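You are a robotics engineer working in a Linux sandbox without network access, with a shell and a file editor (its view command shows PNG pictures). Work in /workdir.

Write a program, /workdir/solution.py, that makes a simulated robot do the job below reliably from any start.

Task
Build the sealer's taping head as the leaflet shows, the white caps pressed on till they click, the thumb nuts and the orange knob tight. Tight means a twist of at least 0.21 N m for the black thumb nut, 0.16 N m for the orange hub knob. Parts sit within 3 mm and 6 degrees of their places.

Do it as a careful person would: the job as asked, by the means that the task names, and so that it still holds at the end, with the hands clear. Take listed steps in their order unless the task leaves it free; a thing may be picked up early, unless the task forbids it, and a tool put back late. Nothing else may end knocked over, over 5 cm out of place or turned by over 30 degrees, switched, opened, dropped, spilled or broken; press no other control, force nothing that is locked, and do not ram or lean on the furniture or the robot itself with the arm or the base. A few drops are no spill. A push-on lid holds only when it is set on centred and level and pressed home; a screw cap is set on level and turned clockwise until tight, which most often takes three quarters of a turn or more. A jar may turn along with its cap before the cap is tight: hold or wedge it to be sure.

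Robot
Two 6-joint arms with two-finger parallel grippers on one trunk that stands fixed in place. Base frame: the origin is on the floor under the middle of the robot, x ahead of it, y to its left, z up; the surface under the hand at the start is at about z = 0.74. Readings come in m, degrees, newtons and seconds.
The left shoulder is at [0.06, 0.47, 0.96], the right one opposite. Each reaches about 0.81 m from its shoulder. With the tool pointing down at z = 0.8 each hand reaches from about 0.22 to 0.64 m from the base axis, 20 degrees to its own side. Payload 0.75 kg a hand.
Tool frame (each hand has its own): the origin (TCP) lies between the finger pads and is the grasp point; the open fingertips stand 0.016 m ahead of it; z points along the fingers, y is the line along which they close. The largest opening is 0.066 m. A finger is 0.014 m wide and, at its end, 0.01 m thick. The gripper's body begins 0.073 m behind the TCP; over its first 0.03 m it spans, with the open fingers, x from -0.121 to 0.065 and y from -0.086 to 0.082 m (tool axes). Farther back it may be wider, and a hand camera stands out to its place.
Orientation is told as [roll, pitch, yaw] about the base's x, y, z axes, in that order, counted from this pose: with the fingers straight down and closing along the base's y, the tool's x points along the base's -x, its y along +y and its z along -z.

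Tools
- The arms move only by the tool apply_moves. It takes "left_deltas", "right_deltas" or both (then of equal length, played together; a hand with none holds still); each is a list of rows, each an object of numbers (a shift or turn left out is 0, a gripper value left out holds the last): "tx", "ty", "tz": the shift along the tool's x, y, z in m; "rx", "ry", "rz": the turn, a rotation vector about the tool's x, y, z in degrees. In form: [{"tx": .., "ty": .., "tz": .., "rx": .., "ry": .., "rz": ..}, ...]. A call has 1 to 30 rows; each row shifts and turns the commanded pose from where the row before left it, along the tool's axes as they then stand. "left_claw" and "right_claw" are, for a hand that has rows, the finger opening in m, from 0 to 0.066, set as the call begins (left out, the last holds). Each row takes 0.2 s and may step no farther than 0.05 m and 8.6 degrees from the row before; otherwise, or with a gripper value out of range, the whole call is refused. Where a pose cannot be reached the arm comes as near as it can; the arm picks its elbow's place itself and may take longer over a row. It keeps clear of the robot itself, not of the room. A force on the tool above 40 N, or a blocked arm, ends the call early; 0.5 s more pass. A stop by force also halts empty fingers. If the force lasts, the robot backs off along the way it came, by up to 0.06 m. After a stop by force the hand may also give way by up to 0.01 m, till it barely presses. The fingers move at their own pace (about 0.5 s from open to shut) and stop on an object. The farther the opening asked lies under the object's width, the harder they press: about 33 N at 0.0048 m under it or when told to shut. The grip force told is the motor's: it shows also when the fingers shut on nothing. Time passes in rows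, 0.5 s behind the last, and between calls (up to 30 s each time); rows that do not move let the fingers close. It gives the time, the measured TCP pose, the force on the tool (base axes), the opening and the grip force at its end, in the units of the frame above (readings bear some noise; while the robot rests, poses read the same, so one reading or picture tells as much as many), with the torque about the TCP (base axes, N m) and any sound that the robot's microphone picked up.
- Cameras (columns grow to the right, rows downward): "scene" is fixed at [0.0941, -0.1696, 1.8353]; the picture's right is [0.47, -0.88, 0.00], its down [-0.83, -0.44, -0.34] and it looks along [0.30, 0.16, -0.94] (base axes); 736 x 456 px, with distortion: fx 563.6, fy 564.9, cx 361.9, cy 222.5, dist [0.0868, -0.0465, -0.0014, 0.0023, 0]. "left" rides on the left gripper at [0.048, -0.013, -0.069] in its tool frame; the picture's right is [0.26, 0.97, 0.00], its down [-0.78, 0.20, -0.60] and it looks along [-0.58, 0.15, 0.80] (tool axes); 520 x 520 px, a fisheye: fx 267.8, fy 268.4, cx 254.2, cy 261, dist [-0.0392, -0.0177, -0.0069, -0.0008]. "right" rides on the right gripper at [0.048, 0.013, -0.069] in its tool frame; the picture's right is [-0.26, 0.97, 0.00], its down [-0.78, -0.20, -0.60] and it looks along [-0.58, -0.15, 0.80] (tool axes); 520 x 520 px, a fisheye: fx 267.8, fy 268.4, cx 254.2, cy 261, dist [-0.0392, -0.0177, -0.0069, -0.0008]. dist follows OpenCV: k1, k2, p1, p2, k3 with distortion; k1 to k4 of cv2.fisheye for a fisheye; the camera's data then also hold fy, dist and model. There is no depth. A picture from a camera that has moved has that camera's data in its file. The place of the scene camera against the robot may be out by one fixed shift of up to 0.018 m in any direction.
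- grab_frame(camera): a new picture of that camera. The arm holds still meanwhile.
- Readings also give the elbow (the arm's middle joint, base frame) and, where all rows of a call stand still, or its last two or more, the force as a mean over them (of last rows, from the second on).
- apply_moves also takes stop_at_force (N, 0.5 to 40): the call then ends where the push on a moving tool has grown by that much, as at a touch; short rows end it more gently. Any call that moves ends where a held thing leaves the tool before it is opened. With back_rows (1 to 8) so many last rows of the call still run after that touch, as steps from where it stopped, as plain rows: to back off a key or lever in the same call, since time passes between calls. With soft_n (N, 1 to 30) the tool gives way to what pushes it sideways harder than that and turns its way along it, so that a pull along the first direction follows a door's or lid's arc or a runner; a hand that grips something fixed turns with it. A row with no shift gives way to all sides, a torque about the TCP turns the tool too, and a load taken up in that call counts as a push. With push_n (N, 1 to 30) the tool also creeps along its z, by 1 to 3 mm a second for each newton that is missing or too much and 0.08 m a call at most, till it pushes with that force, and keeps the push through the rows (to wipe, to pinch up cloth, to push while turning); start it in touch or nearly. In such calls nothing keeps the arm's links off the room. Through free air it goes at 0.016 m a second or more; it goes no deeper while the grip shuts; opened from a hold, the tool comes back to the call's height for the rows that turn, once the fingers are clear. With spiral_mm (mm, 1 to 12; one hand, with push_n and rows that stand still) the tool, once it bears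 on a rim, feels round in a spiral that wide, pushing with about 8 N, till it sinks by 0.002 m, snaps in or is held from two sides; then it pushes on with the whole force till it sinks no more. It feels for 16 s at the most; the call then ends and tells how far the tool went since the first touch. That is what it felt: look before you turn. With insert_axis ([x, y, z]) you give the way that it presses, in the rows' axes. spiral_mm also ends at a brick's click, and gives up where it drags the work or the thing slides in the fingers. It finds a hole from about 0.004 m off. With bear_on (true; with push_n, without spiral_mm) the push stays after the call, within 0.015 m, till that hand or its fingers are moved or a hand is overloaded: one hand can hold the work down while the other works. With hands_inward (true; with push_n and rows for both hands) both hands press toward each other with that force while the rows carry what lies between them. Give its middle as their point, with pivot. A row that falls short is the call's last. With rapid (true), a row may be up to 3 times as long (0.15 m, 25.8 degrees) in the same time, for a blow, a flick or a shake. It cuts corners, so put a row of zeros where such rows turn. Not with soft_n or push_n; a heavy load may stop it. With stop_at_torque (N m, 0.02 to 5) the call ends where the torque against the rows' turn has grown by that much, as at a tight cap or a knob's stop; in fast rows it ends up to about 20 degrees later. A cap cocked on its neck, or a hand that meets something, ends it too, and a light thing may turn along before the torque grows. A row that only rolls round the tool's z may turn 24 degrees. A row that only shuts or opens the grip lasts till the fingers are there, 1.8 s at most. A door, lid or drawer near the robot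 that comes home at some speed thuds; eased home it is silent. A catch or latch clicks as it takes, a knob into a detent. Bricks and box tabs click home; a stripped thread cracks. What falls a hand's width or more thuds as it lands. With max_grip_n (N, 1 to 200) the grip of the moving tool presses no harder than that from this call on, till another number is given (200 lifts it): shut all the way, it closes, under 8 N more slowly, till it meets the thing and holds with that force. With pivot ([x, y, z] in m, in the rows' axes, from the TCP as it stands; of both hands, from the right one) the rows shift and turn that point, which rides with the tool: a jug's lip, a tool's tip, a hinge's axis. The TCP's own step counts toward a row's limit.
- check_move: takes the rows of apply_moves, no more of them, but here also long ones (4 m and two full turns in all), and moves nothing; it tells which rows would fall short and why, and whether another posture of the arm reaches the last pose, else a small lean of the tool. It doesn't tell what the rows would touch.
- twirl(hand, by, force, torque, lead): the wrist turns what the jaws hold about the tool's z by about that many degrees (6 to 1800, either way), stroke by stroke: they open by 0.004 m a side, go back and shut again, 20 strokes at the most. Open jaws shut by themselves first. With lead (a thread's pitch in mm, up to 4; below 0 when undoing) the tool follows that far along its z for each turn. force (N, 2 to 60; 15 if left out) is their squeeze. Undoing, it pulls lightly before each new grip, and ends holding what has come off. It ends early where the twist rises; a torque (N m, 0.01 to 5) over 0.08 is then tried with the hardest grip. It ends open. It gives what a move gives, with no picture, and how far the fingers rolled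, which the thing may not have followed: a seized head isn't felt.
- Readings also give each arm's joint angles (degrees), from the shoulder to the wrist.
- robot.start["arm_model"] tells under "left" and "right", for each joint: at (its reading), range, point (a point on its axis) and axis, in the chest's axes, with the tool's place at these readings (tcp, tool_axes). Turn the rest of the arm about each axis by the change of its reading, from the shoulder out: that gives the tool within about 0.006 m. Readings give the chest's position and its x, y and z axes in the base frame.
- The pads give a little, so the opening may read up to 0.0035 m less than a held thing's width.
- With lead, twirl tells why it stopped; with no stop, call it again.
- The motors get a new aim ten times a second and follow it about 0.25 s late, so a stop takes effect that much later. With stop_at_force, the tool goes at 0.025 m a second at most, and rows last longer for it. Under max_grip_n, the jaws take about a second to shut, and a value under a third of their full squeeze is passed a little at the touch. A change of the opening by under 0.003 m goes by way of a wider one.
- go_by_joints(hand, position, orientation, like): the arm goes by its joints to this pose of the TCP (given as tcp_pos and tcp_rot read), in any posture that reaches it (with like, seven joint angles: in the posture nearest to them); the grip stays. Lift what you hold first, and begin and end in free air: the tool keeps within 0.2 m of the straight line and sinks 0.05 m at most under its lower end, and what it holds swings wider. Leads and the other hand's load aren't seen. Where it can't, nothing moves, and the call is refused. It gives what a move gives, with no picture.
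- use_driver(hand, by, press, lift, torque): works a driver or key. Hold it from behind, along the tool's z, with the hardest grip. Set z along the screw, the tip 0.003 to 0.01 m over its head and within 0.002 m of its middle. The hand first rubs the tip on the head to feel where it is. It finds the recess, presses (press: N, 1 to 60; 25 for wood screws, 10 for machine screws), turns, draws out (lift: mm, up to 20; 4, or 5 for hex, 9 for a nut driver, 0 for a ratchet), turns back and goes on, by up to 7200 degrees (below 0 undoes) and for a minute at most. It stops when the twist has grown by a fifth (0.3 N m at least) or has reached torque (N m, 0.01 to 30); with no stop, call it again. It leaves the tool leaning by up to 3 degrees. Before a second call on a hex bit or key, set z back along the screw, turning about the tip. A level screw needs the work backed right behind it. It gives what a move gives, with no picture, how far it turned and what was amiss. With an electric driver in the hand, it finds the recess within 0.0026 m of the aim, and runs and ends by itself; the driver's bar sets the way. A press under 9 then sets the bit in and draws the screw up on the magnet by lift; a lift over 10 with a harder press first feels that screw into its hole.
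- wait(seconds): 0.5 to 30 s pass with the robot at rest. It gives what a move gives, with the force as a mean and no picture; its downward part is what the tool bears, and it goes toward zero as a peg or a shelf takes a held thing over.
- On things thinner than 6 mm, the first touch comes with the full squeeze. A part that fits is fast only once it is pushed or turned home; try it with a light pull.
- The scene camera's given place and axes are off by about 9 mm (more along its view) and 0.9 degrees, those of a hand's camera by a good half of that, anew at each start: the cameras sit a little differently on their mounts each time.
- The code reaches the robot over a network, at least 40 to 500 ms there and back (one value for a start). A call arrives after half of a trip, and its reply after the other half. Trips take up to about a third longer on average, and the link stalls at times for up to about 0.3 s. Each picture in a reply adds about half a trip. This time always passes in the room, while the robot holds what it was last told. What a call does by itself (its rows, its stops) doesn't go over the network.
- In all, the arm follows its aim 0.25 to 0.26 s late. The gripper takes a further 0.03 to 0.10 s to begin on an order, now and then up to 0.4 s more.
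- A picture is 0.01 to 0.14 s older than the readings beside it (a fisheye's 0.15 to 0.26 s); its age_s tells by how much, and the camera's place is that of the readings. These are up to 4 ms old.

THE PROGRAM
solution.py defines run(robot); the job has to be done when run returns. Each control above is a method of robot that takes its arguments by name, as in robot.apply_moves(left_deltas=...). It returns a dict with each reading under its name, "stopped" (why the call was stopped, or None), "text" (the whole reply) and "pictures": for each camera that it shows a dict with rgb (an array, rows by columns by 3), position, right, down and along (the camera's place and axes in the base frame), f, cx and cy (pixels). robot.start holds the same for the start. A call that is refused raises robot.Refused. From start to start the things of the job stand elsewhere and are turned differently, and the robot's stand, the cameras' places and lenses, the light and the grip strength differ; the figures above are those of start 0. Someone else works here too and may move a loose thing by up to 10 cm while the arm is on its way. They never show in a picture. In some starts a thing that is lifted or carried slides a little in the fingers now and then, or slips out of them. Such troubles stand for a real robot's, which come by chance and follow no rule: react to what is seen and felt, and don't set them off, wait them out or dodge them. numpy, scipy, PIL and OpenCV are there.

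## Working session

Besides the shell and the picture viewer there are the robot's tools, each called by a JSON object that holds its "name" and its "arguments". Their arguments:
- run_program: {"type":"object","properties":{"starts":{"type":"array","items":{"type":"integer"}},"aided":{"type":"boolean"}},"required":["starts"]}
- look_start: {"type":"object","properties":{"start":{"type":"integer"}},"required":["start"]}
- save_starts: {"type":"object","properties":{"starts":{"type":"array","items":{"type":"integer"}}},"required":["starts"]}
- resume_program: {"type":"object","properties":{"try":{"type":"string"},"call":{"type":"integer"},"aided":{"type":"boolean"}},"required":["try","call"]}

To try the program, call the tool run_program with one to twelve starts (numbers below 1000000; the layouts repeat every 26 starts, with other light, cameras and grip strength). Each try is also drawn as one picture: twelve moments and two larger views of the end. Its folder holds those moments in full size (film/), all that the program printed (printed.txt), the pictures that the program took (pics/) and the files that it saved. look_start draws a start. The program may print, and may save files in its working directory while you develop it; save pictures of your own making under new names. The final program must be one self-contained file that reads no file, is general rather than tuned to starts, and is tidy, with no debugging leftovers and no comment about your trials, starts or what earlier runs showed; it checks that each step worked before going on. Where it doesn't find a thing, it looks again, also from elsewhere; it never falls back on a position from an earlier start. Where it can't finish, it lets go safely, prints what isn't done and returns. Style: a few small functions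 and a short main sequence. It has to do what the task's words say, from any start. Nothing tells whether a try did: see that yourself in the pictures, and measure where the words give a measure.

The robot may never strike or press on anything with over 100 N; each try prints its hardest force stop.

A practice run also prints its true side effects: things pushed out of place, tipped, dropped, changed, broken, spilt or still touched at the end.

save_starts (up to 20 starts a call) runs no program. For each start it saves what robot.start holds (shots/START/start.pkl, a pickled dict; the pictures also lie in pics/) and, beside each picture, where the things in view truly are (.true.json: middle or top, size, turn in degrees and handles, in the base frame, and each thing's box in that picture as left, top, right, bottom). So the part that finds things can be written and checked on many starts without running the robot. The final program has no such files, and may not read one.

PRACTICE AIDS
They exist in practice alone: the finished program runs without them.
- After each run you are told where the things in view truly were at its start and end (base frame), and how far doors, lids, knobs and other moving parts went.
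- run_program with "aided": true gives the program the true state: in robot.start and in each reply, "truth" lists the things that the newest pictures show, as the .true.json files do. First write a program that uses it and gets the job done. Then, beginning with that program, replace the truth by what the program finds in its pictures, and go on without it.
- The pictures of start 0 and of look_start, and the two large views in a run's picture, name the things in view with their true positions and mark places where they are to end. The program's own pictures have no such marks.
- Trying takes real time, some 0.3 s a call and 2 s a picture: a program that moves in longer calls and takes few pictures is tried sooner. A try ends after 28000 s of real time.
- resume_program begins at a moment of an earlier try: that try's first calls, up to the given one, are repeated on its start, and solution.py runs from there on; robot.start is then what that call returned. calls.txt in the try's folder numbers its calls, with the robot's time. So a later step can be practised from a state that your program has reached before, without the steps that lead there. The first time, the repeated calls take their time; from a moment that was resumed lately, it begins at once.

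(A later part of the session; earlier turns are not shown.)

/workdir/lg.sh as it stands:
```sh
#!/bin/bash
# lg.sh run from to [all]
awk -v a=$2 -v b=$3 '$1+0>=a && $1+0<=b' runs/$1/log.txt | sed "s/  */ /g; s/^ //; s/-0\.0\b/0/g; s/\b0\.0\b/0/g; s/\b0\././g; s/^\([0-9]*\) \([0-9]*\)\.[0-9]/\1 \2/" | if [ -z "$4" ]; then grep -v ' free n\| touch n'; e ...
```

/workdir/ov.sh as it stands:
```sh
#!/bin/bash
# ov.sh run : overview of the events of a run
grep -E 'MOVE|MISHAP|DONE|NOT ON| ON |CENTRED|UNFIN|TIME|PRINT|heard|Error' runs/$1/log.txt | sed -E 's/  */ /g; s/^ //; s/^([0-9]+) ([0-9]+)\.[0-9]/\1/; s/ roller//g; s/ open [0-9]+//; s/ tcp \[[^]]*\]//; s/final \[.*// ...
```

```bash
cd /workdir; cat src/g_plan.py
```

```text
# ---------------------------------------------------------------- planning

def raised(T, height):
    return pose((0, 0, height)) @ T


def yaw_of(T):
    return np.degrees(np.arctan2(T[1, 0], T[0, 0]))


def box(x, y, z, step):
    """Points on the faces of a box with these ranges."""
    points = grid(*(np.linspace(a, b, int(np.ceil((b - a) / step)) + 1) for a, b in (x, y, z))).reshape(-1, 3)
    return points[((points == points.min(0)) | (points == points.max(0))).any(1)]


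BODY = np.vstack([box((-30, 25), (-80, 80), (-110, -73), 13), box((-121, -30), (-26, 26), (-130, -85), 14),
                  box((25, 65), (-24, 24), (-84, -64), 11), box((-33, 33), (-33, 33), (-230, -110), 22)])
FINGER_HULL = np.vstack([
    box((np.interp(z, (-54, -35, 0, 16), (-26, -19, -7, -6)), np.interp(z, (-54, -35, 0, 16), (28, 19, 12, 9))),
        (0, np.interp(z, (-54, -35, 0), (27, 23, 10))), (z, z), 5.1 if z > -20 else 9)
    for z in (16.3, 11, 5, -1, -8, -16, -25, -35, -48, -62)])


def finger_points(gap):
    return np.vstack(both_fingers(FINGER_HULL, gap))


class Terrain:
    """Height maps of the things on the table, widened by several margins."""
    CELL, LOW, SIZE = 2, (60, -900), (470, 900)

    def __init__(self, things):
        self.heights = self.drawn(things)
        self.for_fingers = self.widened(self.heights, (2, 1), (4, 2), (6, 2))
        self.for_body = self.widened(self.heights, (6, 3), (10, 7), (16, 15))

    def cells(self, points):
        row, column = (np.clip((points[..., k] - self.LOW[k]) / self.CELL, 0, self.SIZE[k] - 1).astype(np.int32) for k in (0, 1))
        return row * self.SIZE[1] + column

    def drawn(self, things):
        heights = np.full(self.SIZE, TABLE, np.float32)
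        for thing in things:
            points = put(thing.T, thing.shape.skin).astype(np.float32)
            np.maximum.at(heights.ravel(), self.cells(points), points[:, 2])
        return heights

    def widened(self, heights, *margins):
        discs = (cv2.getStructuringElement(cv2.MORPH_ELLIPSE, (2 * wide // self.CELL + 1,) * 2) for wide, _ in margins)
        return [cv2.dilate(heights, disc) + high for disc, (_, high) in zip(discs, margins)]

    def depths(self, tools, points, *maps):
        """For each stack of maps, each tool pose and each map, how deep the tool's points reach into it."""
        tools = tools.astype(np.float32)
        points = tools[:, :3, :3] @ points.T.astype(np.float32) + tools[:, :3, 3:]
        cells = self.cells(np.swapaxes(points, 1, 2))
        return [np.stack([(layer.take(cells) - points[:, 2]).max(1) for layer in stack], 1) for stack in maps]

    def squeeze(self, maps, itself, tools, points):
        """A cost for each tool pose: none if it keeps the widest margin, infinite if not even the narrowest."""
        depth = np.maximum(*self.depths(tools, points, maps, [itself]))
        return np.array((np.inf, 1, .3, 0))[(depth <= 0).sum(1)]

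    def lift(self, tools, points):
        """How far each tool pose has to rise for its points to pass well over everything, wherever it may stand now."""
        return self.depths(tools, points, [np.maximum(self.for_body[-1], TABLE + 72)])[0][:, 0]

    def height_under(self, points):
        """How far the points have to rise to be above everything."""
        return (self.heights.take(self.cells(points)) - points[:, 2]).max()


# How a kind is held: its width, the places (x, y, z) with how far ahead of the TCP each lies and a cost, the turns
# of the hand about the thing's axis, its greatest slant to that axis, and whether it may be put down at any yaw.
Hold = namedtuple('Hold', 'width places spins slant round')
ALL_ROUND, PAD_X, SIDE_ROOM = range(0, 360, 15), 2, np.array((3.5, 6, 9))


def cylinder_hold(width, top):
    return Hold(width, [(0, 0, top - down, ahead, cost) for down, ahead, cost in (
        (18, 0, 0), (10, 0, .15), (2, 0, .5), (14, 6, .3), (14, 10, .5), (14, 13, .8), (5, 11, 1.2))], ALL_ROUND, 80, True)


def head_hold(width, middle):
    return Hold(width, [(0, 0, middle + up, ahead, cost) for up, ahead, cost in (
        (0, 6, 0), (0, 9, .15), (0, 12, .5), (2, 12, .8), (-2, 12, .8), (2, 14, 1.3), (-2, 14, 1.3))], ALL_ROUND, 180, True)


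ARM_HOLD = Hold(21.8, [(0, 0, 46, 0, 0), (0, 0, 38, 0, .3), (0, 0, 44, 9, .8)], ALL_ROUND, 90, False)
HOLDS = {
    'black arm': ARM_HOLD, 'blue arm': ARM_HOLD,
    'link': Hold(17.8, [(x, 0, z, ahead, abs(x) / 60 + cost) for x in range(-50, 51, 10) for z, ahead, cost in (
        (4.4, 5, .25), (4.4, 9, .45), (4.4, 12, .6), (6, 12, 1), (7, 14, 2))], (0, 180), 50, False),
    'cover': Hold(21.8, [(10, 0, 24, 0, 0), (10, 0, 24, 4, .3)], ALL_ROUND, 50, False),
    'roll': Hold(24, [(0, side * 46, z, 0, cost) for side in (1, -1) for z, cost in ((38, 0), (43, .3), (47, .8))],
                 ALL_ROUND, 50, True),
    'hub': Hold(21.8, [(0, 0, 56, 8, 0), (0, 0, 56, 11, .3)], ALL_ROUND, 60, True),
    'red roller': cylinder_hold(48, 50), 'black roller': cylinder_hold(48, 50), 'brass roller': cylinder_hold(27.6, 53),
    'white roller': cylinder_hold(23.8, 54), 'tube': cylinder_hold(15.8, 60),
    'knob': head_hold(35.2, 13), 'nut': head_hold(27.2, 11), 'cap': head_hold(17.8, 6.5)}


def grasps_of(hold):
    """Tool poses in the thing's frame, and their costs, by way of holding and by spin.

    A small thing on its side may also be pinched askew, to get it out of a tight place."""
    spins, ways = poses((0, 0, 0), about(2, hold.spins)), []
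    leans = [(slant, 0) for slant in range(-hold.slant, hold.slant + 1, 5)]
    leans += [(slant, skew) for slant in (-100, -90, -80, 80, 90, 100) for skew in (20, -20) if hold.slant == 180]
    for *place, ahead, cost in hold.places:
        for slant, skew in leans:
            tool = pose((0, 0, 0), turn('y', -slant) @ DOWN @ turn('z', skew)) @ pose((-PAD_X, 0, -ahead))
            ways.append((spins @ pose(place) @ tool if hold.round else pose(place) @ spins @ tool,
                         np.full(len(spins), cost + abs(skew) / 4)))
    return tuple(map(np.array, zip(*ways)))


LIMITS = np.array([(-120, 120), (-90, 69), (34, 170), (-110, 110), (12, 120), (-168, 168)])
WEIGHTS = {'cover': 3.5, 'roll': 3, 'brass roller': 2.4}
TRUNK_EDGE, TRUNK_PROBES = (170, 825), np.array([(0, 0, 0), (0, 25, -80), (0, -25, -80), (-65, 0, -100), (0, 0, -150)])


def burden(side, q, thing):
    """The torque (N m) that the arm and the thing in its hand put on the shoulder, which lifts about 12.8."""
    places, _, tools = links_of(side, q)
    elbow, wrist, tip, load = (length((p - SHOULDER[side])[..., :2]) / 1000
                               for p in (places[..., 2, :], places[..., 3, :], tools[..., :3, 3], thing.centre))
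    return 8.4 * elbow + 9.2 * wrist + 4.65 * tip + WEIGHTS[thing.kind] * load


def strain(arm, tools, thing):
    """A cost for each tool pose that grows near the joints' limits and the trunk, and is infinite beyond them."""
    q = arm.model.joints(tools)
    room = np.minimum(q - LIMITS[:, 0], LIMITS[:, 1] - q)
    cost = np.where(room.min(-1) < 0, np.inf, .7 * (ramp(room, 18, 0) ** 2).sum(-1))
    if thing.kind in WEIGHTS:
        cost += 6 * np.maximum(burden(arm.side, q, thing) - 12, 0) ** 2
    near = np.isfinite(cost) & (tools[:, 0, 3] < 400)
    read = tool_of(arm.side, q[near])
    points = TRUNK_PROBES @ np.swapaxes(read[:, :3, :3], 1, 2) + read[:, None, :3, 3]
    gap = length(np.maximum(points[..., ::2] - TRUNK_EDGE, 0)).min(1)
    cost[near] += np.where(gap < 75, np.inf, ramp(gap, 95, 75))
    return cost


def grasp_costs(arms, terrain, thing, tools, lift, gaps, wanted=True):
    """For each arm and tool pose round the thing, the cost of coming down to it, and which of the gaps to open to."""
    tilt, skew = np.degrees(np.arccos(np.clip(-tools[..., 2, 2], -1, 1))), abs(tools[..., 2, 1])
    cost = np.where((tilt < 85) & (skew < .3) & wanted, (tilt / 45) ** 2 + 3 * skew, np.inf)
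    cost, opening = np.broadcast_to(cost, (len(arms), *tilt.shape)).copy(), np.zeros(tilt.shape)
    for arm, costs in zip(arms, cost):
        for height, weight in ((0, 1), (lift, .25)):
            possible = np.isfinite(costs)
            costs[possible] += weight * strain(arm, raised(tools[possible], height), thing)
        for bad in arm.bad_poses:
            alike = ramp((tools[..., :3, :3] * bad[:3, :3]).sum((-1, -2)), 2.4, 3)
            costs += 1.2 * alike * (length(tools[..., :2, 3] - bad[:2, 3]) < 30)
    itself, gaps = terrain.drawn([thing]), np.array(gaps, float)
    possible = np.isfinite(cost).any(0)
    cost[:, possible] += terrain.squeeze(terrain.for_body, itself + 3, tools[possible], BODY)
    possible = np.isfinite(cost).any(0)
    fingers = [terrain.squeeze(terrain.for_fingers, itself, tools[possible], finger_points(gap)) for gap in gaps]
    fingers = np.maximum.accumulate(fingers) + (gaps[-1] - gaps[:, None]) / 18
    cost[:, possible] += fingers.min(0)
    opening[possible] = gaps[fingers.argmin(0)]
    return cost, opening


def resting(kind, spot, rot):
    """The pose, turned by rot, in which a thing touches the table at the spot."""
    shape = SHAPES[kind]
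    return pose((*spot - (rot @ shape.centre)[:2], TABLE - (shape.rims[:, :3] @ rot[2]).min()), rot)


class Spots:
    """Finds places on the table where a thing has room and the arms get at it, apart from what is to be kept clear."""
    CELL = 2 * Terrain.CELL

    def __init__(self, terrain, on_table, thing, keep_clear=()):
        self.shape = thing.shape
        self.cells = grid(*(np.arange(0, n, 2) * Terrain.CELL + low for n, low in zip(Terrain.SIZE, Terrain.LOW)))
        index = np.clip((self.cells - Volume.LOW[:2]) / Volume.CELL, 0, np.array(on_table.shape) - 1).astype(int)
        on_table = on_table[index[..., 0], index[..., 1]] * (self.cells[..., 0] < Volume.HIGH[0])
        self.edge = self.CELL * cv2.distanceTransform(on_table, cv2.DIST_L2, 3)
        self.room = np.minimum(Terrain.CELL * cv2.distanceTransform(np.uint8(terrain.heights < TABLE + 1), cv2.DIST_L2, 3)[::2, ::2], 50)
        for place in keep_clear:
            self.room = np.minimum(self.room, length(self.cells - np.float32(place[:2])) - 90)

    def least(self, values, footprint):
        """For each cell, the least of the values under the footprint."""
        footprint = np.rint(footprint / self.CELL).astype(int)
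        reach = abs(footprint).max()
        kernel = np.zeros((2 * reach + 1,) * 2, np.uint8)
        kernel[tuple((footprint + reach).T)] = 1
        return cv2.erode(values, kernel).ravel()

    def __call__(self, rot):
        """Spots, well apart, for the thing at this turn: most of them near both arms, some near one."""
        footprint = ((self.shape.skin - self.shape.centre) @ rot.T)[:, :2]
        room = self.least(self.room, footprint) * (self.least(self.edge, footprint / 5) > 20)
        cells, spots = self.cells.reshape(-1, 2), []
        cells, room = cells[room > 7], room[room > 7]
        left, right = (length(cells - shoulder[:2]) for shoulder in SHOULDER.values())
        both = np.maximum(left, right)
        for far, weight, count in ((both, 5, 5), (both, 1, 6), (abs(left - 450), 5, 2), (abs(right - 450), 5, 2)):
            worth = weight * room - far - 3 * np.maximum(290 - cells[:, 0], 0)
            for _ in range(count):
                apart = length(cells[:, None] - np.reshape(spots, (-1, 2))).min(1, initial=np.inf) > 25 + 8 * weight
                spots += [cells[apart][worth[apart].argmax()]] if apart.any() else []
        return spots


def equivalents(thing):
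    """The poses that describe the thing as it lies; those of a round thing have their y axis level."""
    T, centre = thing.T, pose(thing.shape.centre)
    if HOLDS[thing.kind].round and abs(T[2, 2]) < .95 and thing.kind != 'knob':
        T = T @ pose(rot=turn('z', np.degrees(np.arctan2(T[2, 1], T[2, 0]))))
    flip = turn('z', 180) if thing.kind == 'link' else UPTURNED if STOCK[thing.kind][1] is CYLINDER else None
    return [T] if flip is None else [T, T @ centre @ pose(rot=flip) @ inv(centre)]


YAWS = [turn('z', yaw) for yaw in range(0, 360, 30)]


def stopovers(thing):
    """Ways to put a thing down and take it anew; later lists lead to earlier ones.

    Each is its turn at rest, with the turns and heights at which it may be let go for that and their costs."""
    hold, upness = HOLDS[thing.kind], thing.T[2, 2]
    stops = [[(yaw, [(yaw, 0, 0)]) for yaw in YAWS[:1 if hold.round else None]]]
    if 60 < hold.slant < 180 and abs(upness) < .9:
        lying = LYING if hold.round else levelled(thing.T)
        stops.append([(yaw @ lying, [(yaw @ lying, 0, 0)]) for yaw in YAWS])
    if hold.slant == 180 and upness < .9:
        stops.append([(UPRIGHT, [(yaw @ turn('y', 20), 2, 1) for yaw in YAWS])])
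        stops.append([(yaw @ LYING, [(yaw @ turn('y', angle), drop, cost) for angle, drop, cost in (
            (90, 0, 0), (100, 1, .3), (107, 3, 1.3))]) for yaw in YAWS])
        stops += [[(UPTURNED, [(UPTURNED, 0, 0)])]] * int(upness < -.7)
    return stops


# One pick and place, or with no opening a drag: the thing's pose before, the tool's pose in its frame, and its pose after.
Move = namedtuple('Move', 'cost arm thing source grasp opening target final')


class Planner:
    """Finds the cheapest ways to pick a thing up and put it elsewhere."""

    def __init__(self, arms, terrain, thing):
        self.arms, self.terrain, self.thing, self.hold = arms, terrain, thing, HOLDS[thing.kind]
        self.grasps, self.costs = grasps_of(self.hold)
        spins = np.array(self.hold.spins)
        self.costs += 3 * (spins % 60 != 30) * (thing.kind == 'knob') + 1.5 * np.cos(np.radians(spins)) ** 2 * ('arm' in thing.kind)
        self.sources = [(T, *self.taking(T)) for T in equivalents(thing)]
        self.effort = min(source[1].min() for source in self.sources)
        possible = np.isfinite([source[1] for source in self.sources]).any(0)
        self.at_hand = possible.any(2, keepdims=True) if self.hold.round else possible

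    def costs_at(self, T, lift, side_room, wanted):
        gaps = self.hold.width + 2 * side_room
        return grasp_costs(self.arms, self.terrain, Thing(self.thing.kind, T), T @ self.grasps, lift, gaps, wanted)

    def taking(self, T, wanted=True):
        cost, opening = self.costs_at(T, 30, SIDE_ROOM, wanted)
        return cost + self.costs, opening

    def leaving(self, T, lift, extra, wanted=True, spins=1):
        """The cost of letting go at the pose for each grasp; for a round thing that of the best spin, and that spin.

        The hand is to have room for so many spins in a row, clockwise, and for a knob's lobes at any of them."""
        cost = self.costs_at(T, lift, SIDE_ROOM[:1] + 2 * (self.thing.kind == 'knob'), wanted)[0] + extra
        cost = np.mean([np.roll(cost, k, -1) for k in range(spins)], 0)
        return (cost.min(2, keepdims=True), cost.argmin(2)) if self.hold.round else (cost, None)

    def cheapest(self, ends):
        moves = [Move(np.inf, None, self.thing, *[None] * 5)]
        for source, cost, opening in self.sources:
            for target, final, onward, spins in ends:
                arm, way, k = index = np.unravel_index(np.argmin(cost + onward), cost.shape)
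                yaw = 0 if spins is None else self.hold.spins[spins[arm, way]] - self.hold.spins[k]
                moves.append(Move((cost + onward)[index], self.arms[arm], self.thing, source, self.grasps[way, k],
                                  opening[way, k], target @ pose(rot=turn('z', yaw)), final))
        return min(moves, key=lambda move: move.cost)

    def onto(self, goal, entry, spots):
        """The first move on the way to the goal, by way of the spots where need be.

        Entry is how far the thing slides down a post there; it may be let go a little before it is down."""
        spins = 4 if self.thing.kind in SCREWS else 1
        ends = [(raised(goal, drop), True, *self.leaving(raised(goal, drop), entry + 25 - drop, drop / 12, spins=spins))
                for drop in (0, 12, 24) if drop <= max(entry - 15, 0)]
        levels = stopovers(self.thing)
        for stops in levels if np.isfinite(self.effort) else ():
            onward = np.min([end[2] for end in ends], 0)
            if np.isinf(onward.min()) or self.cheapest(ends).cost < max(onward.min() + 2.5, 4):
                break
            for rest, ways in stops:
                for spot in spots(rest):
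                    rest_cost = (self.taking(resting(self.thing.kind, spot, rest), np.isfinite(onward))[0] + onward).min() + 2
                    for rot, drop, cost in ways if np.isfinite(rest_cost) else ():
                        target = raised(resting(self.thing.kind, spot, rot), drop)
                        wanted = self.at_hand | (stops is not levels[-1])
                        ends.append((target, False, *self.leaving(target, 20, rest_cost + cost, wanted)))
        return self.cheapest(ends)

    def away(self, spots):
        """A move to one of the spots, upright if that is easy."""
        rests = [(UPRIGHT, 0)] * self.hold.round
        if not self.hold.round or self.thing.T[2, 2] < .95:
            rests += [(yaw @ levelled(self.thing.T), 1) for yaw in YAWS]
        targets = [(resting(self.thing.kind, spot, rot), cost + k / 10) for rot, cost in rests for k, spot in enumerate(spots(rot))]
        return self.cheapest([(T, False, *self.leaving(T, 20, cost, self.at_hand)) for T, cost in targets])

    def drag(self):
        """A move of the shut fingertips, pressed on the thing's top, that takes it to where it can be grasped."""
        kind, T, moves = self.thing.kind, self.thing.T, [self.cheapest([])]
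        skin = put(T, self.thing.shape.skin)
        tools = touching(skin[skin[:, 2] > skin[:, 2].max() - 1].mean(0) + (0, 0, 3), 60)
        for way in (distance * yaw[:, 0] for distance in (30, 45) for yaw in YAWS):
            shifts = [pose(part * way) for part in np.linspace(0, 1, 4)]
            bumps = [self.terrain.height_under(put(shift, skin)) for shift in shifts]
            if max(bumps[1:]) > 2:
                continue
            cost = Planner(self.arms, self.terrain, Thing(kind, shifts[-1] @ T)).effort + np.mean(
                [grasp_costs(self.arms, self.terrain, Thing(kind, shift @ T), shift @ tools, 30, [0])[0] for shift in shifts], 0)
            arm, k = np.unravel_index(cost.argmin(), cost.shape)
            moves.append(Move(cost.min(), self.arms[arm], self.thing, T, inv(T) @ tools[k], 0, shifts[-1] @ T, False))
        return min(moves, key=lambda move: move.cost)


def touching(place, slant):
    """Tool poses, up to this slant, in which the lowest edge of the shut fingertips is at the place."""
    tools = grasps_of(Hold(0, [(0, 0, 0, 0, 0)], ALL_ROUND, slant, True))[0].reshape(-1, 4, 4)
    for tool in tools:
        tips = put(tool, finger_points(0))
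        tool[:3, 3] += place - tips[tips[:, 2] < tips[:, 2].min() + 1].mean(0)
    return tools


def best_pose(arms, terrain, thing, tools, gap):
    """The arm, and the one of these tool poses, with which a thing is best gripped or touched where it is."""
    cost = grasp_costs(arms, terrain, thing, tools, 30, [gap])[0]
    if np.isinf(cost.min()):
        raise Mishap(f'the hands cannot get at the {thing.kind}')
    arm, *k = np.unravel_index(cost.argmin(), cost.shape)
    return arms[arm], tools[tuple(k)]


def best_stroke(arms, terrain, screw, hold, gap):
    """The arm and the tool poses, a spin apart, with which a screw is best turned clockwise in strokes."""
    grasps, extra = grasps_of(hold)
    cost = grasp_costs(arms, terrain, screw, raised(screw.T @ grasps, -1), 25, [gap])[0] + extra
    counts = np.arange(1, 15)[:, None, None, None]
    cost = np.cumsum([np.roll(cost, k, -1) for k in range(len(counts))], 0) / counts + 12 / np.maximum(counts - 1.5, .01)
    if np.isinf(cost[2:].min()):
        raise Unfinished(f'the hands cannot turn the {screw.kind}')
    last, arm, way, k = np.unravel_index(cost.argmin(), cost.shape)
    return arms[arm], screw.T @ grasps[way, (k - np.arange(last + 1)) % len(hold.spins)]
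```

```bash
cd /workdir/tmp; python3 sv.py 024_start51 1 925r 927r 933r 024_start41 1017r 1019r 1025r; cat ../src/b_parts.py; grep -B12 -A3 "heard: pop" ../runs/016_start17/log.txt | cut -c1-200
```

```text
# ---------------------------------------------------------------- the parts, each with z = 0 at its foot

TABLE = 740
POSTS = [(38, 134), (38, -134), (-39, 12)]
AXLES = [(37, 58), (27, 0), (33, -58)]
PIVOTS = [(-15, 100), (-15, -100)]
MAST = (135, -30)
AXLE_AT, BLACK_PIN_AT, BLUE_PIN_AT, LINK_HOLE_AT = 85, -32, 34.5, 103


def roller(colour, radius, height, bore, *more):
    return Shape(Solid(colour, radius, 0, height), Solid('hole', bore, 0, height), *more)


def rubber_roller(colour):
    return Shape(Solid(colour, 24, 1.2, 48.8), Solid('bush', 10.4, 0, 50), Solid('hole', 5.6, 0, 50))


def swing_arm(colour, pin):
    tail = min(pin, 0)
    return Shape(Solid(colour, 8.9, 0, 5.8, (AXLE_AT + tail) / 2, 0, (AXLE_AT - tail) / 2),
                 Solid(colour, 10.9, 0, 55.8), Solid('hole', 5.8, 0, 55.8),
                 Solid('steel', 4.9, 6, 57.6, AXLE_AT), Solid('steel', 2.7, 58, 65.6, AXLE_AT),
                 Solid('steel', 5.8, 6, 13.8, pin), Solid('steel', 2.9, 14, 28.5, pin))


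SHAPES = {
    'plate': Shape(
        Solid('yellow', 8, 12.3, 15.8, 0, 0, 47, 142), Solid('grey', 1, 0, 11.8, 0, 0, 49, 179),
        Solid('grey', 8, 12, 15.8, 102, -30, 46, 14), Solid('steel', 3.8, 16, 91.5, *MAST),
        *(Solid('steel', 3.8, 16, 87.7, *at) for at in POSTS),
        *(Solid('steel', 3.9, 16, 71.6, *at) for at in AXLES),
        *(Solid('steel', 4.9, 16, 71.7, *at) for at in PIVOTS),
        *(Solid('steel', 2.4, 16, 25.4, x, side * y) for x, y in ((-28, 74.5), (-43.5, 99.5)) for side in (1, -1)),
        *(Solid('steel', 2, 16, 20.2, 3, side * 160.5, 6, 13.5) for side in (1, -1))),
    'board': Shape(Solid('wood', .5, 0, 9.5, 0, 0, 164, 99),
                   *(Solid('wood', 2.6, 9.5, 27.5, x, y) for x in (0, 66, 132) for y in (-66, 0, 66) if x or y > 0)),
    'leaflet': Shape(Solid('white', .5, 0, 1, 0, 0, 149.5, 209.5)),
    'rack': Shape(*(Solid('white', 1, 0, 15.3, x, 0, 6, 84) for x in (65, -65)), Solid('white', .5, 0, 4, 0, 0, 60, 11.3)),
    'cover': Shape(
        Solid('yellow', 8, 0, 3.8, 0, 0, 47, 142), Solid('ruddy', 6, 4, 16, 10), Solid('ruddy', 10.9, 16, 33.6, 10),
        Solid('bush', 1, 3.5, 3.9, -27, -79, 12, 33), *(Solid('hole', 4.6, 0, 3.8, *at) for at in POSTS)),
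    'roll': Shape(Solid('brown', 57.9, 0, 48), Solid('core', 40.5, 0, 48), Solid('hole', 37.6, 0, 48)),
    'hub': Shape(Solid('black', 44.9, 0, 3.6), Solid('black', 10.9, 3.6, 65.4), Solid('hole', 4.4, 0, 65.4),
                 *(Solid('black', 2, 3.6, 45.2, *turn('z', a)[:2, 0] * 22, 13, 0, a) for a in (90, 210, 330))),
    'black arm': swing_arm('black', BLACK_PIN_AT),
    'blue arm': swing_arm('blue', BLUE_PIN_AT),
    'link': Shape(Solid('grey', 8.9, 0, 8.8, 0, 0, LINK_HOLE_AT),
                  *(Solid('hole', 4.2, 0, 8.8, side * LINK_HOLE_AT) for side in (1, -1))),
    'red roller': rubber_roller('red'),
    'black roller': rubber_roller('black'),
    'brass roller': roller('brass', 13.8, 53.3, 4.7),
    'white roller': roller('white', 11.9, 53.6, 4.6),
    'knob': Shape(Solid('orange', 17, 7, 19), Solid('orange', 9.4, 0, 7), Solid('hole', 4.3, 0, 19),
                  *(Solid('orange', 6, 7, 18.2, *turn('z', a)[:2, 0] * 13.4) for a in range(0, 360, 60))),
    'nut': Shape(Solid('black', 13.6, 6.5, 15.7), Solid('black', 8.9, 0, 6.5), Solid('hole', 4.2, 0, 15.7)),
    'cap': Shape(Solid('white', 8.9, 0, 12.1), Solid('hole', 3.6, 0, 8)),
    'tube': roller('steel', 7.9, 59.6, 4.4)}
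 528 1306.8   fit blue arm v528 moved [0.0 0.0 -0.0][-0.0 -0.0 11.8] sup 0.02/75 at [394.5 -141.5 764.3] yaw 158.4
 528 1306.8  REACH_FOR
 529 1313.2    r free n19 to [300.0 -560.0 1020.0] miss [0.3 0.2 0.5][0.1 0.4 -0.4] F[8.4 -2.2 1.3] T[-0.10 -0.27 0.00]
 531 1322.4    l free n34 to [340.6 4.9 845.0] miss [-1.2 -0.1 -0.6][0.0 -0.0 0.0] F[-3.2 5.7 1.5] T[-0.24 -0.06 0.01]
 532 1322.4   cam v532 moved [0.3 0.2 -0.6][0.18 -0.02 -0.06] sup 0.52/512
 533 1324.3    l free n2 to [340.6 4.9 829.0] miss [1.3 -0.2 1.3][0.1 -0.0 0.1] F[1.9 -2.5 3.8] T[0.21 0.07 -0.02]
 534 1326.0    l touch n3 to [341.3 4.8 817.7] miss [-0.3 -0.4 0.3][0.0 -0.0 0.1] F[2.3 -0.1 4.4] T[0.25 0.08 -0.03]
 535 1327.6    l touch n3 to [340.6 4.9 805.0] miss [-0.1 0.3 0.2][0.1 -0.0 0.0] F[0.4 -0.6 3.8] T[0.26 0.11 -0.01]
 536 1329.3   call left_claw=0.0 max_grip_n=200 gap 45.8 grip 30.3 F[-3.7 5.9 2.4] T[-0.15 -0.41 -0.05] 
 538 1333.9   call  gap 45.6 grip 29.6 F[-4.4 6.3 -4.4] T[-0.01 0.26 0.00] stopped in row 12 (left hand): the arm was blocked
 538 1333.9   . ['stops so far: 1']
 539 1334.7 MISHAP stopped in row 12 (left hand): the arm was blocked; the commanded pose is now the measured one < follow < travel < park < go < visit < centre_swings
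 540 1336.7   call  gap 45.6 grip 29.1 F[-4.7 4.3 -5.1] T[-0.02 -0.16 0.03] heard: pop | stopped in row 7 (left hand): the force on the tool passed its limit at 40 N
 540 1336.7   . ['stops so far: 2, the hardest at 40 N']
 541 1337.6 MISHAP stopped in row 7 (left hand): the force on the tool passed its limit at 40 N (the readings are from after the stop); the commanded pose is now the measured one < follow < travel < p
 542 1339.7   call  gap 45.6 grip 29.6 F[-6.2 6.1 -2.1] T[0.05 -0.10 0.05] stopped in row 7 (left hand): the force on the tool passed its limit at 40 N
```

View /workdir/tmp/m0.png

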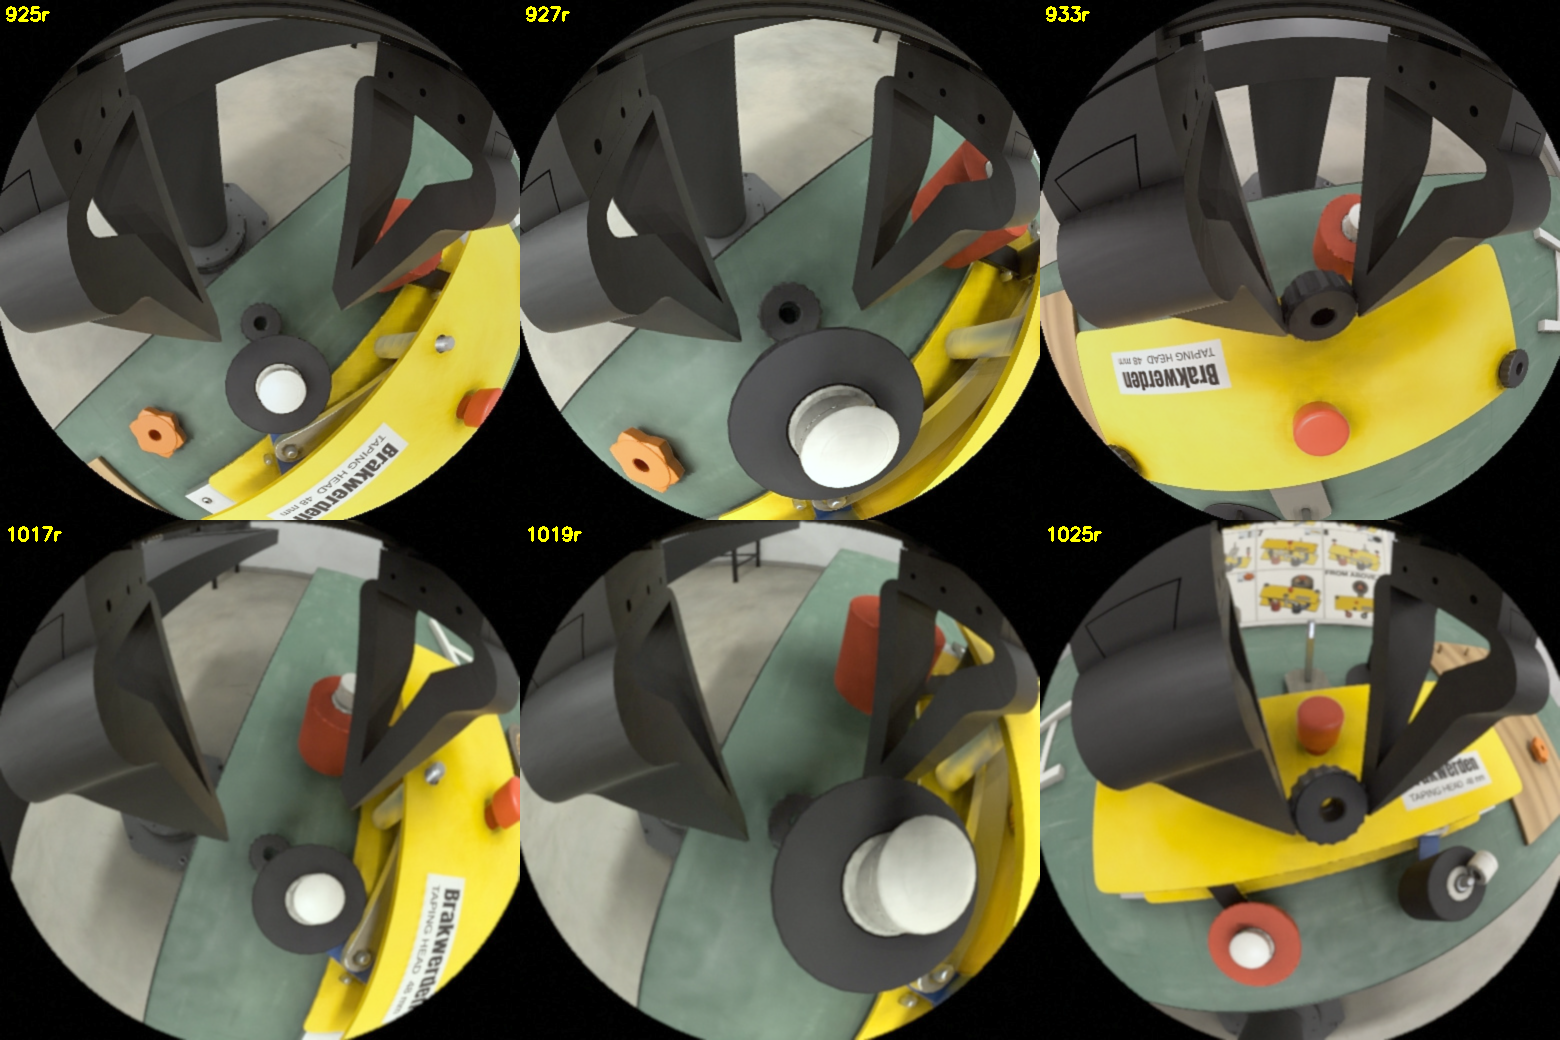

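```bash
cd /workdir; W=130 ./ov.sh 024_start32; W=130 ./ov.sh 024_start29
```

```text
63 MOVE black arm(495 214 773 t0L s0.47) l c0 0>0  | 90 DONE black arm
90 MOVE blue arm(658 257 773 t0L s0.52) l c2 -10>-10 via [314 0 740]
109 MOVE blue arm(357 0 773 t0L s0.47) r c0 0>0  | 136 DONE blue arm | 142 CENTRED 0 0.1
142 MOVE link(437 338 761 t0L s0.47) l c0 -10>-10  | 169 NOT ON link
169 MOVE link(466 18 783 t4 s0.51) l c1 -14>-10  | 196 NOT ON link
196 MOVE link(464 21 783 t3 s0.45) l c0 -13>-10  | 226 DONE link
226 MOVE red(436 -318 775 t0L s0.75) r c0 20>20  | 258 DONE red
258 MOVE black(440 -217 769 t108 s0.53) r c1 37>-35  | 286 DONE black
286 MOVE cap(383 -490 746 t0L s0.50) r c1 15>15  | 312 ON cap | 322 heard: snap | 324 DONE cap
324 MOVE cap(599 -503 747 t0L s0.55) r c0 -0>0  | 352 ON cap | 360 heard: snap | 362 DONE cap | 396 CENTRED -0 0.7
396 MOVE white(448 -516 767 t0L s0.70) r c2 40>40  | 427 DONE white
427 MOVE brass(381 -119 766 t0L s0.55) r c1 25>25  | 462 DONE brass
462 MOVE white(775 -344 768 t0L s0.75) r c4 45>45  | 486 DONE white
486 MOVE tube(487 -329 780 t0L s0.46) r c2 -0>0 via [344 0 740]
505 MOVE tube(346 0 770 t0L s0.44) l c0 -0>0  | 537 DONE tube
537 MOVE tube(489 -423 780 t0L s0.50) r c0 -5>-5  | 565 DONE tube
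565 MOVE tube(787 -275 770 t0L s0.39) r c6 55>55  | 590 DONE tube
590 MOVE cover(458 489 774 t0L s0.61) l c1 -35>-35  | 622 DONE cover
622 MOVE nut(580 -196 748 t0L s0.66) r c2 -10>-10 via [348 0 740]
642 MOVE nut(347 -2 748 t0L s0.23) l c0 15>15  | 666 ON nut | 776 DONE nut
776 MOVE nut(503 -194 754 t90L s0.36) r c2 35>-55  | 801 ON nut | 904 DONE nut
904 MOVE nut(702 -283 749 t180L s0.54) r c9 -30>50 via [488 -602 757]
922 MOVE nut(492 -596 754 t90L s0.29) r c2 45>-45  | 965 ON nut | 1071 DONE nut
1071 MOVE hub(631 -99 773 t0L s0.44) r c2 40>40  | 1098 DONE hub
1098 MOVE roll(656 128 764 t0L s0.53) l c20 45>45 via [356 144 740]
1118 MOVE roll(356 143 764 t0L s0.38) r c13 45>45  | 1144 DONE roll
1144 MOVE knob(547 -272 760 t0L s0.52) r c3 40>40  | 1192 ON knob | 1236 ON knob | 1401 DONE knob | 1407 CENTRED -0 0.3 | 1407 PRINT The taping head is built. 

63 MOVE black arm(408 140 773 t0L s0.47) l c0 15>15  | 87 DONE black arm
87 MOVE blue arm(555 163 773 t0L s0.48) l c2 -0>0 via [316 15 740]
103 MOVE red(388 -189 765 t0L s0.77) r c1 0>0 via [456 -684 740]
122 MOVE blue arm(353 35 773 t0L s0.44) r c0 0>0  | 149 DONE blue arm | 153 CENTRED -0 0.4
153 MOVE link(500 239 760 t0L s0.49) l c6 -0>0 via [344 0 740]
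169 MOVE link(344 1 744 t0L s0.44) r c2 -10>-10  | 182 MISHAP the link slipped out of the fingers < send < follow < travel < go < aim_at
195 MOVE link(347 6 744 t0L s0.52) r c2 5>5  | 220 DONE link
220 MOVE red(456 -683 765 t0L s0.76) r c0 0>0  | 348 DONE red
348 MOVE black(618 -617 765 t0L s0.75) r c0 10>10  | 379 DONE black
379 MOVE cap(469 -591 746 t0L s0.55) r c0 0>0  | 409 ON cap | 417 heard: snap | 419 DONE cap
419 MOVE cap(710 -276 746 t0L s0.61) r c3 30>30  | 457 ON cap | 465 heard: snap | 467 DONE cap | 497 CENTRED -0 0.9
497 MOVE white(629 -398 777 t0L s0.66) r c0 -20>-20  | 526 DONE white
526 MOVE brass(534 -617 767 t0L s0.65) r c0 -5>-5  | 552 DONE brass
552 MOVE white(687 -571 767 t0L s0.71) r c0 20>20  | 578 DONE white
578 MOVE tube(562 -310 770 t0L s0.51) r c1 35>35  | 608 DONE tube
608 MOVE tube(422 -399 780 t0L s0.44) r c0 0>0  | 632 DONE tube
632 MOVE tube(405 -444 779 t0L s0.45) r c0 -0>0  | 657 DONE tube
657 MOVE cover(606 339 772 t6 s0.56) l c9 4>10 via [380 128 740]
673 MOVE cover(381 127 757 t0L s0.53) r c7 50>50  | 706 DONE cover
706 MOVE roll(606 44 764 t0L s0.49) l c6 40>40 via [356 160 740]
729 MOVE nut(488 -300 748 t0L s0.49) r c1 35>35  | 752 ON nut | 875 DONE nut
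875 MOVE nut(496 -519 758 t0L s0.61) r c0 0>0  | 915 ON nut | 987 DONE nut
987 MOVE nut(662 -515 758 t0L s0.62) r c0 -15>-15  | 992 MISHAP the nut is not where it was < approach
1004 MOVE nut(592 -462 758 t0L s0.62) r c0 0>0  | 1027 ON nut | 1114 DONE nut
1114 MOVE hub(617 -221 772 t0L s0.40) r c0 25>25  | 1139 DONE hub
1139 MOVE roll(357 159 764 t0L s0.27) l c4 0>0 via [356 44 740]
1155 MOVE roll(356 44 764 t0L s0.46) r c2 30>30  | 1184 DONE roll
1184 MOVE knob(410 -350 760 t0L s0.46) r c1 25>25  | 1206 ON knob | 1350 DONE knob | 1354 CENTRED 0 1.0 | 1354 PRINT The taping head is built. 
```

```bash
cd /workdir; W=200 ./lg.sh 024_start51 612 634 all; echo; W=200 ./lg.sh 024_start41 514 523 all;  echo; W=200 ./lg.sh 024_start41 700 710 all
```

```text
612 1347 r touch n3 to [381.9 125.5 780.7] miss [-1.3 .8 .2][.1 .1 0] F[-4.2 -7.8 6.0] T[-.16 -.08 -.26]
613 1349 r touch n3 to [382.2 125.5 768.9] miss [-.8 .1 -1.0][0 -.1 0] F[-3.8 -9.4 7.0] T[-.16 -.08 -.28]
614 1350 call right_claw=0 max_grip_n=200 gap 22.8 grip 33.0 F[-5.5 -10.6 5.4] T[-.10 -.13 -.06] 
614 1350 AIM_AT
626 1418 call gap 22.7 grip 33.2 F[1.4 5.8 -2.7] T[-.22 .02 -.21] stopped in row 6 (right hand): the arm was blocked
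626 1418 . ['stops so far: 1']
627 1419 MISHAP stopped in row 6 (right hand): the arm was blocked; the commanded pose is now the measured one < follow < travel < go < aim_at < put_on
627 1419 RECOVER
627 1419 SET_ASIDE
627 1419 PUT_DOWN
628 1424 r free n11 to [378.4 135.6 765.9] miss [-1.4 -2.7 -8.3][-1.1 .2 -.1] F[-4.3 -10.7 3.3] T[-.21 -.04 -.27]
629 1424 fit cover v629 moved [.2 .1 .4][-.6 .5 .5] sup .33/195 at [377.4 133.5 774.2] 
630 1426 r touch n3 to [378.4 135.6 746.9] miss [-1.2 -1.5 -2.1][-.3 .4 .1] F[-3.2 -9.5 4.0] T[-.20 -.07 -.23]
631 1427 r touch n2 to [377.2 134.1 739.9] miss [-.6 .8 1.4][.3 0 0] F[-4.5 -11.2 4.4] T[-.15 -.09 -.16]
633 1431 r free n4 to [380.4 125.3 809.3] miss [.3 1.3 2.7][.3 .2 -.2] F[5.5 12.3 -9.1] T[.16 .01 .23]
633 1431 MOVE cover(377 135 757 t0L s0.33) right cost 9.6 open 40 tilt 50>50 tcp [10.5 -1.7 28.1] final [480.0 -99.6 816.0]
634 1437 r free n6 to [380.5 124.9 861.0] miss [-.4 1.9 2.6][.2 .1 -.1] F[-.4 .9 -6.5] T[.19 -.02 .18]

514 1156 r free n1 to [794.2 -464.8 823.4] miss [.2 -1.2 6.8][.1 -.2 -.3] F[-.9 -.2 -5.8] T[.03 -.22 .01]
515 1158 r free n1 to [794.2 -464.8 823.4] miss [-.4 -.8 -.5][-.1 .2 0] F[-12.1 -1.0 3.2] T[-.02 .28 .02]
516 1160 r touch n3 to [794.0 -465.4 811.8] miss [0 .3 .3][0 0 0] F[-9.2 -.7 3.9] T[-.03 .28 -.02]
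517 1161 r touch n3 to [794.1 -465.1 800.7] miss [-1.0 .3 -.7][-.1 .1 0] F[-14.0 .2 5.0] T[-.02 .27 -.02]
518 1163 r touch n3 to [794.2 -464.8 789.6] miss [-.9 .1 -1.5][-.1 .4 .1] F[-17.1 -.5 5.0] T[.03 .23 .00]
519 1165 call right_claw=0 max_grip_n=200 gap 27.5 grip 30.1 F[-14.9 -.6 4.5] T[.10 .23 .01] 
519 1165 AIM_AT
520 1167 call gap 0 grip 18.7 F[-15.9 -.7 -1.3] T[.04 -.17 -.02] stopped in row 10 (right hand): the held thing left the tool
520 1167 . []
521 1168 MISHAP the brass roller slipped out of the fingers < send < heave < travel < go < aim_at
521 1168 RECOVER
522 1170 SEARCH_NEAR
523 1172 r free n6 to [780.1 -464.0 944.2] miss [.7 0 5.0][0 -.2 -.1] F[23.9 1.1 -.6] T[-.03 .25 .03]

700 1613 fit roll v700 moved [-.1 -.4 .4][.1 0 0] sup .58/173 at [626.7 -59.6 764.6] 
701 1616 r free n4 to [639.8 -103.7 818.0] miss [-.1 -.6 -1.5][-.1 .1 -.2] F[-10.2 -7.2 4.9] T[-.12 .06 -.16]
702 1616 fit roll v702 moved [.2 .1 -.2][.1 0 0] sup .48/222 at [626.8 -59.5 764.4] 
703 1618 r touch n3 to [639.9 -104.0 802.7] miss [.3 0 .1][-.1 .1 -.1] F[-10.2 -7.0 5.3] T[-.15 .09 -.20]
704 1620 r touch n3 to [640.0 -103.7 788.8] miss [1.0 -.1 .3][-.1 .2 -.3] F[-10.8 -7.4 6.0] T[-.16 .09 -.25]
705 1622 call right_claw=0 max_grip_n=200 gap 21.4 grip 29.8 F[-.9 -.5 3.3] T[-.27 .28 -.18] 
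705 1622 PUT_DOWN
706 1624 call gap 0 grip 23.4 F[6.0 5.2 0] T[-.10 .11 -.17] stopped in row 9 (right hand): the held thing left the tool
706 1624 . []
707 1625 MISHAP the roll slipped out of the fingers < send < heave < travel < go < put_down
707 1625 RECOVER
708 1627 SEARCH_NEAR
709 1632 r free n13 to [611.7 -103.2 920.0] miss [-2.0 -.5 -1.7][-.1 .5 .4] F[-20.2 -12.2 -2.6] T[.10 -.21 .01]
```

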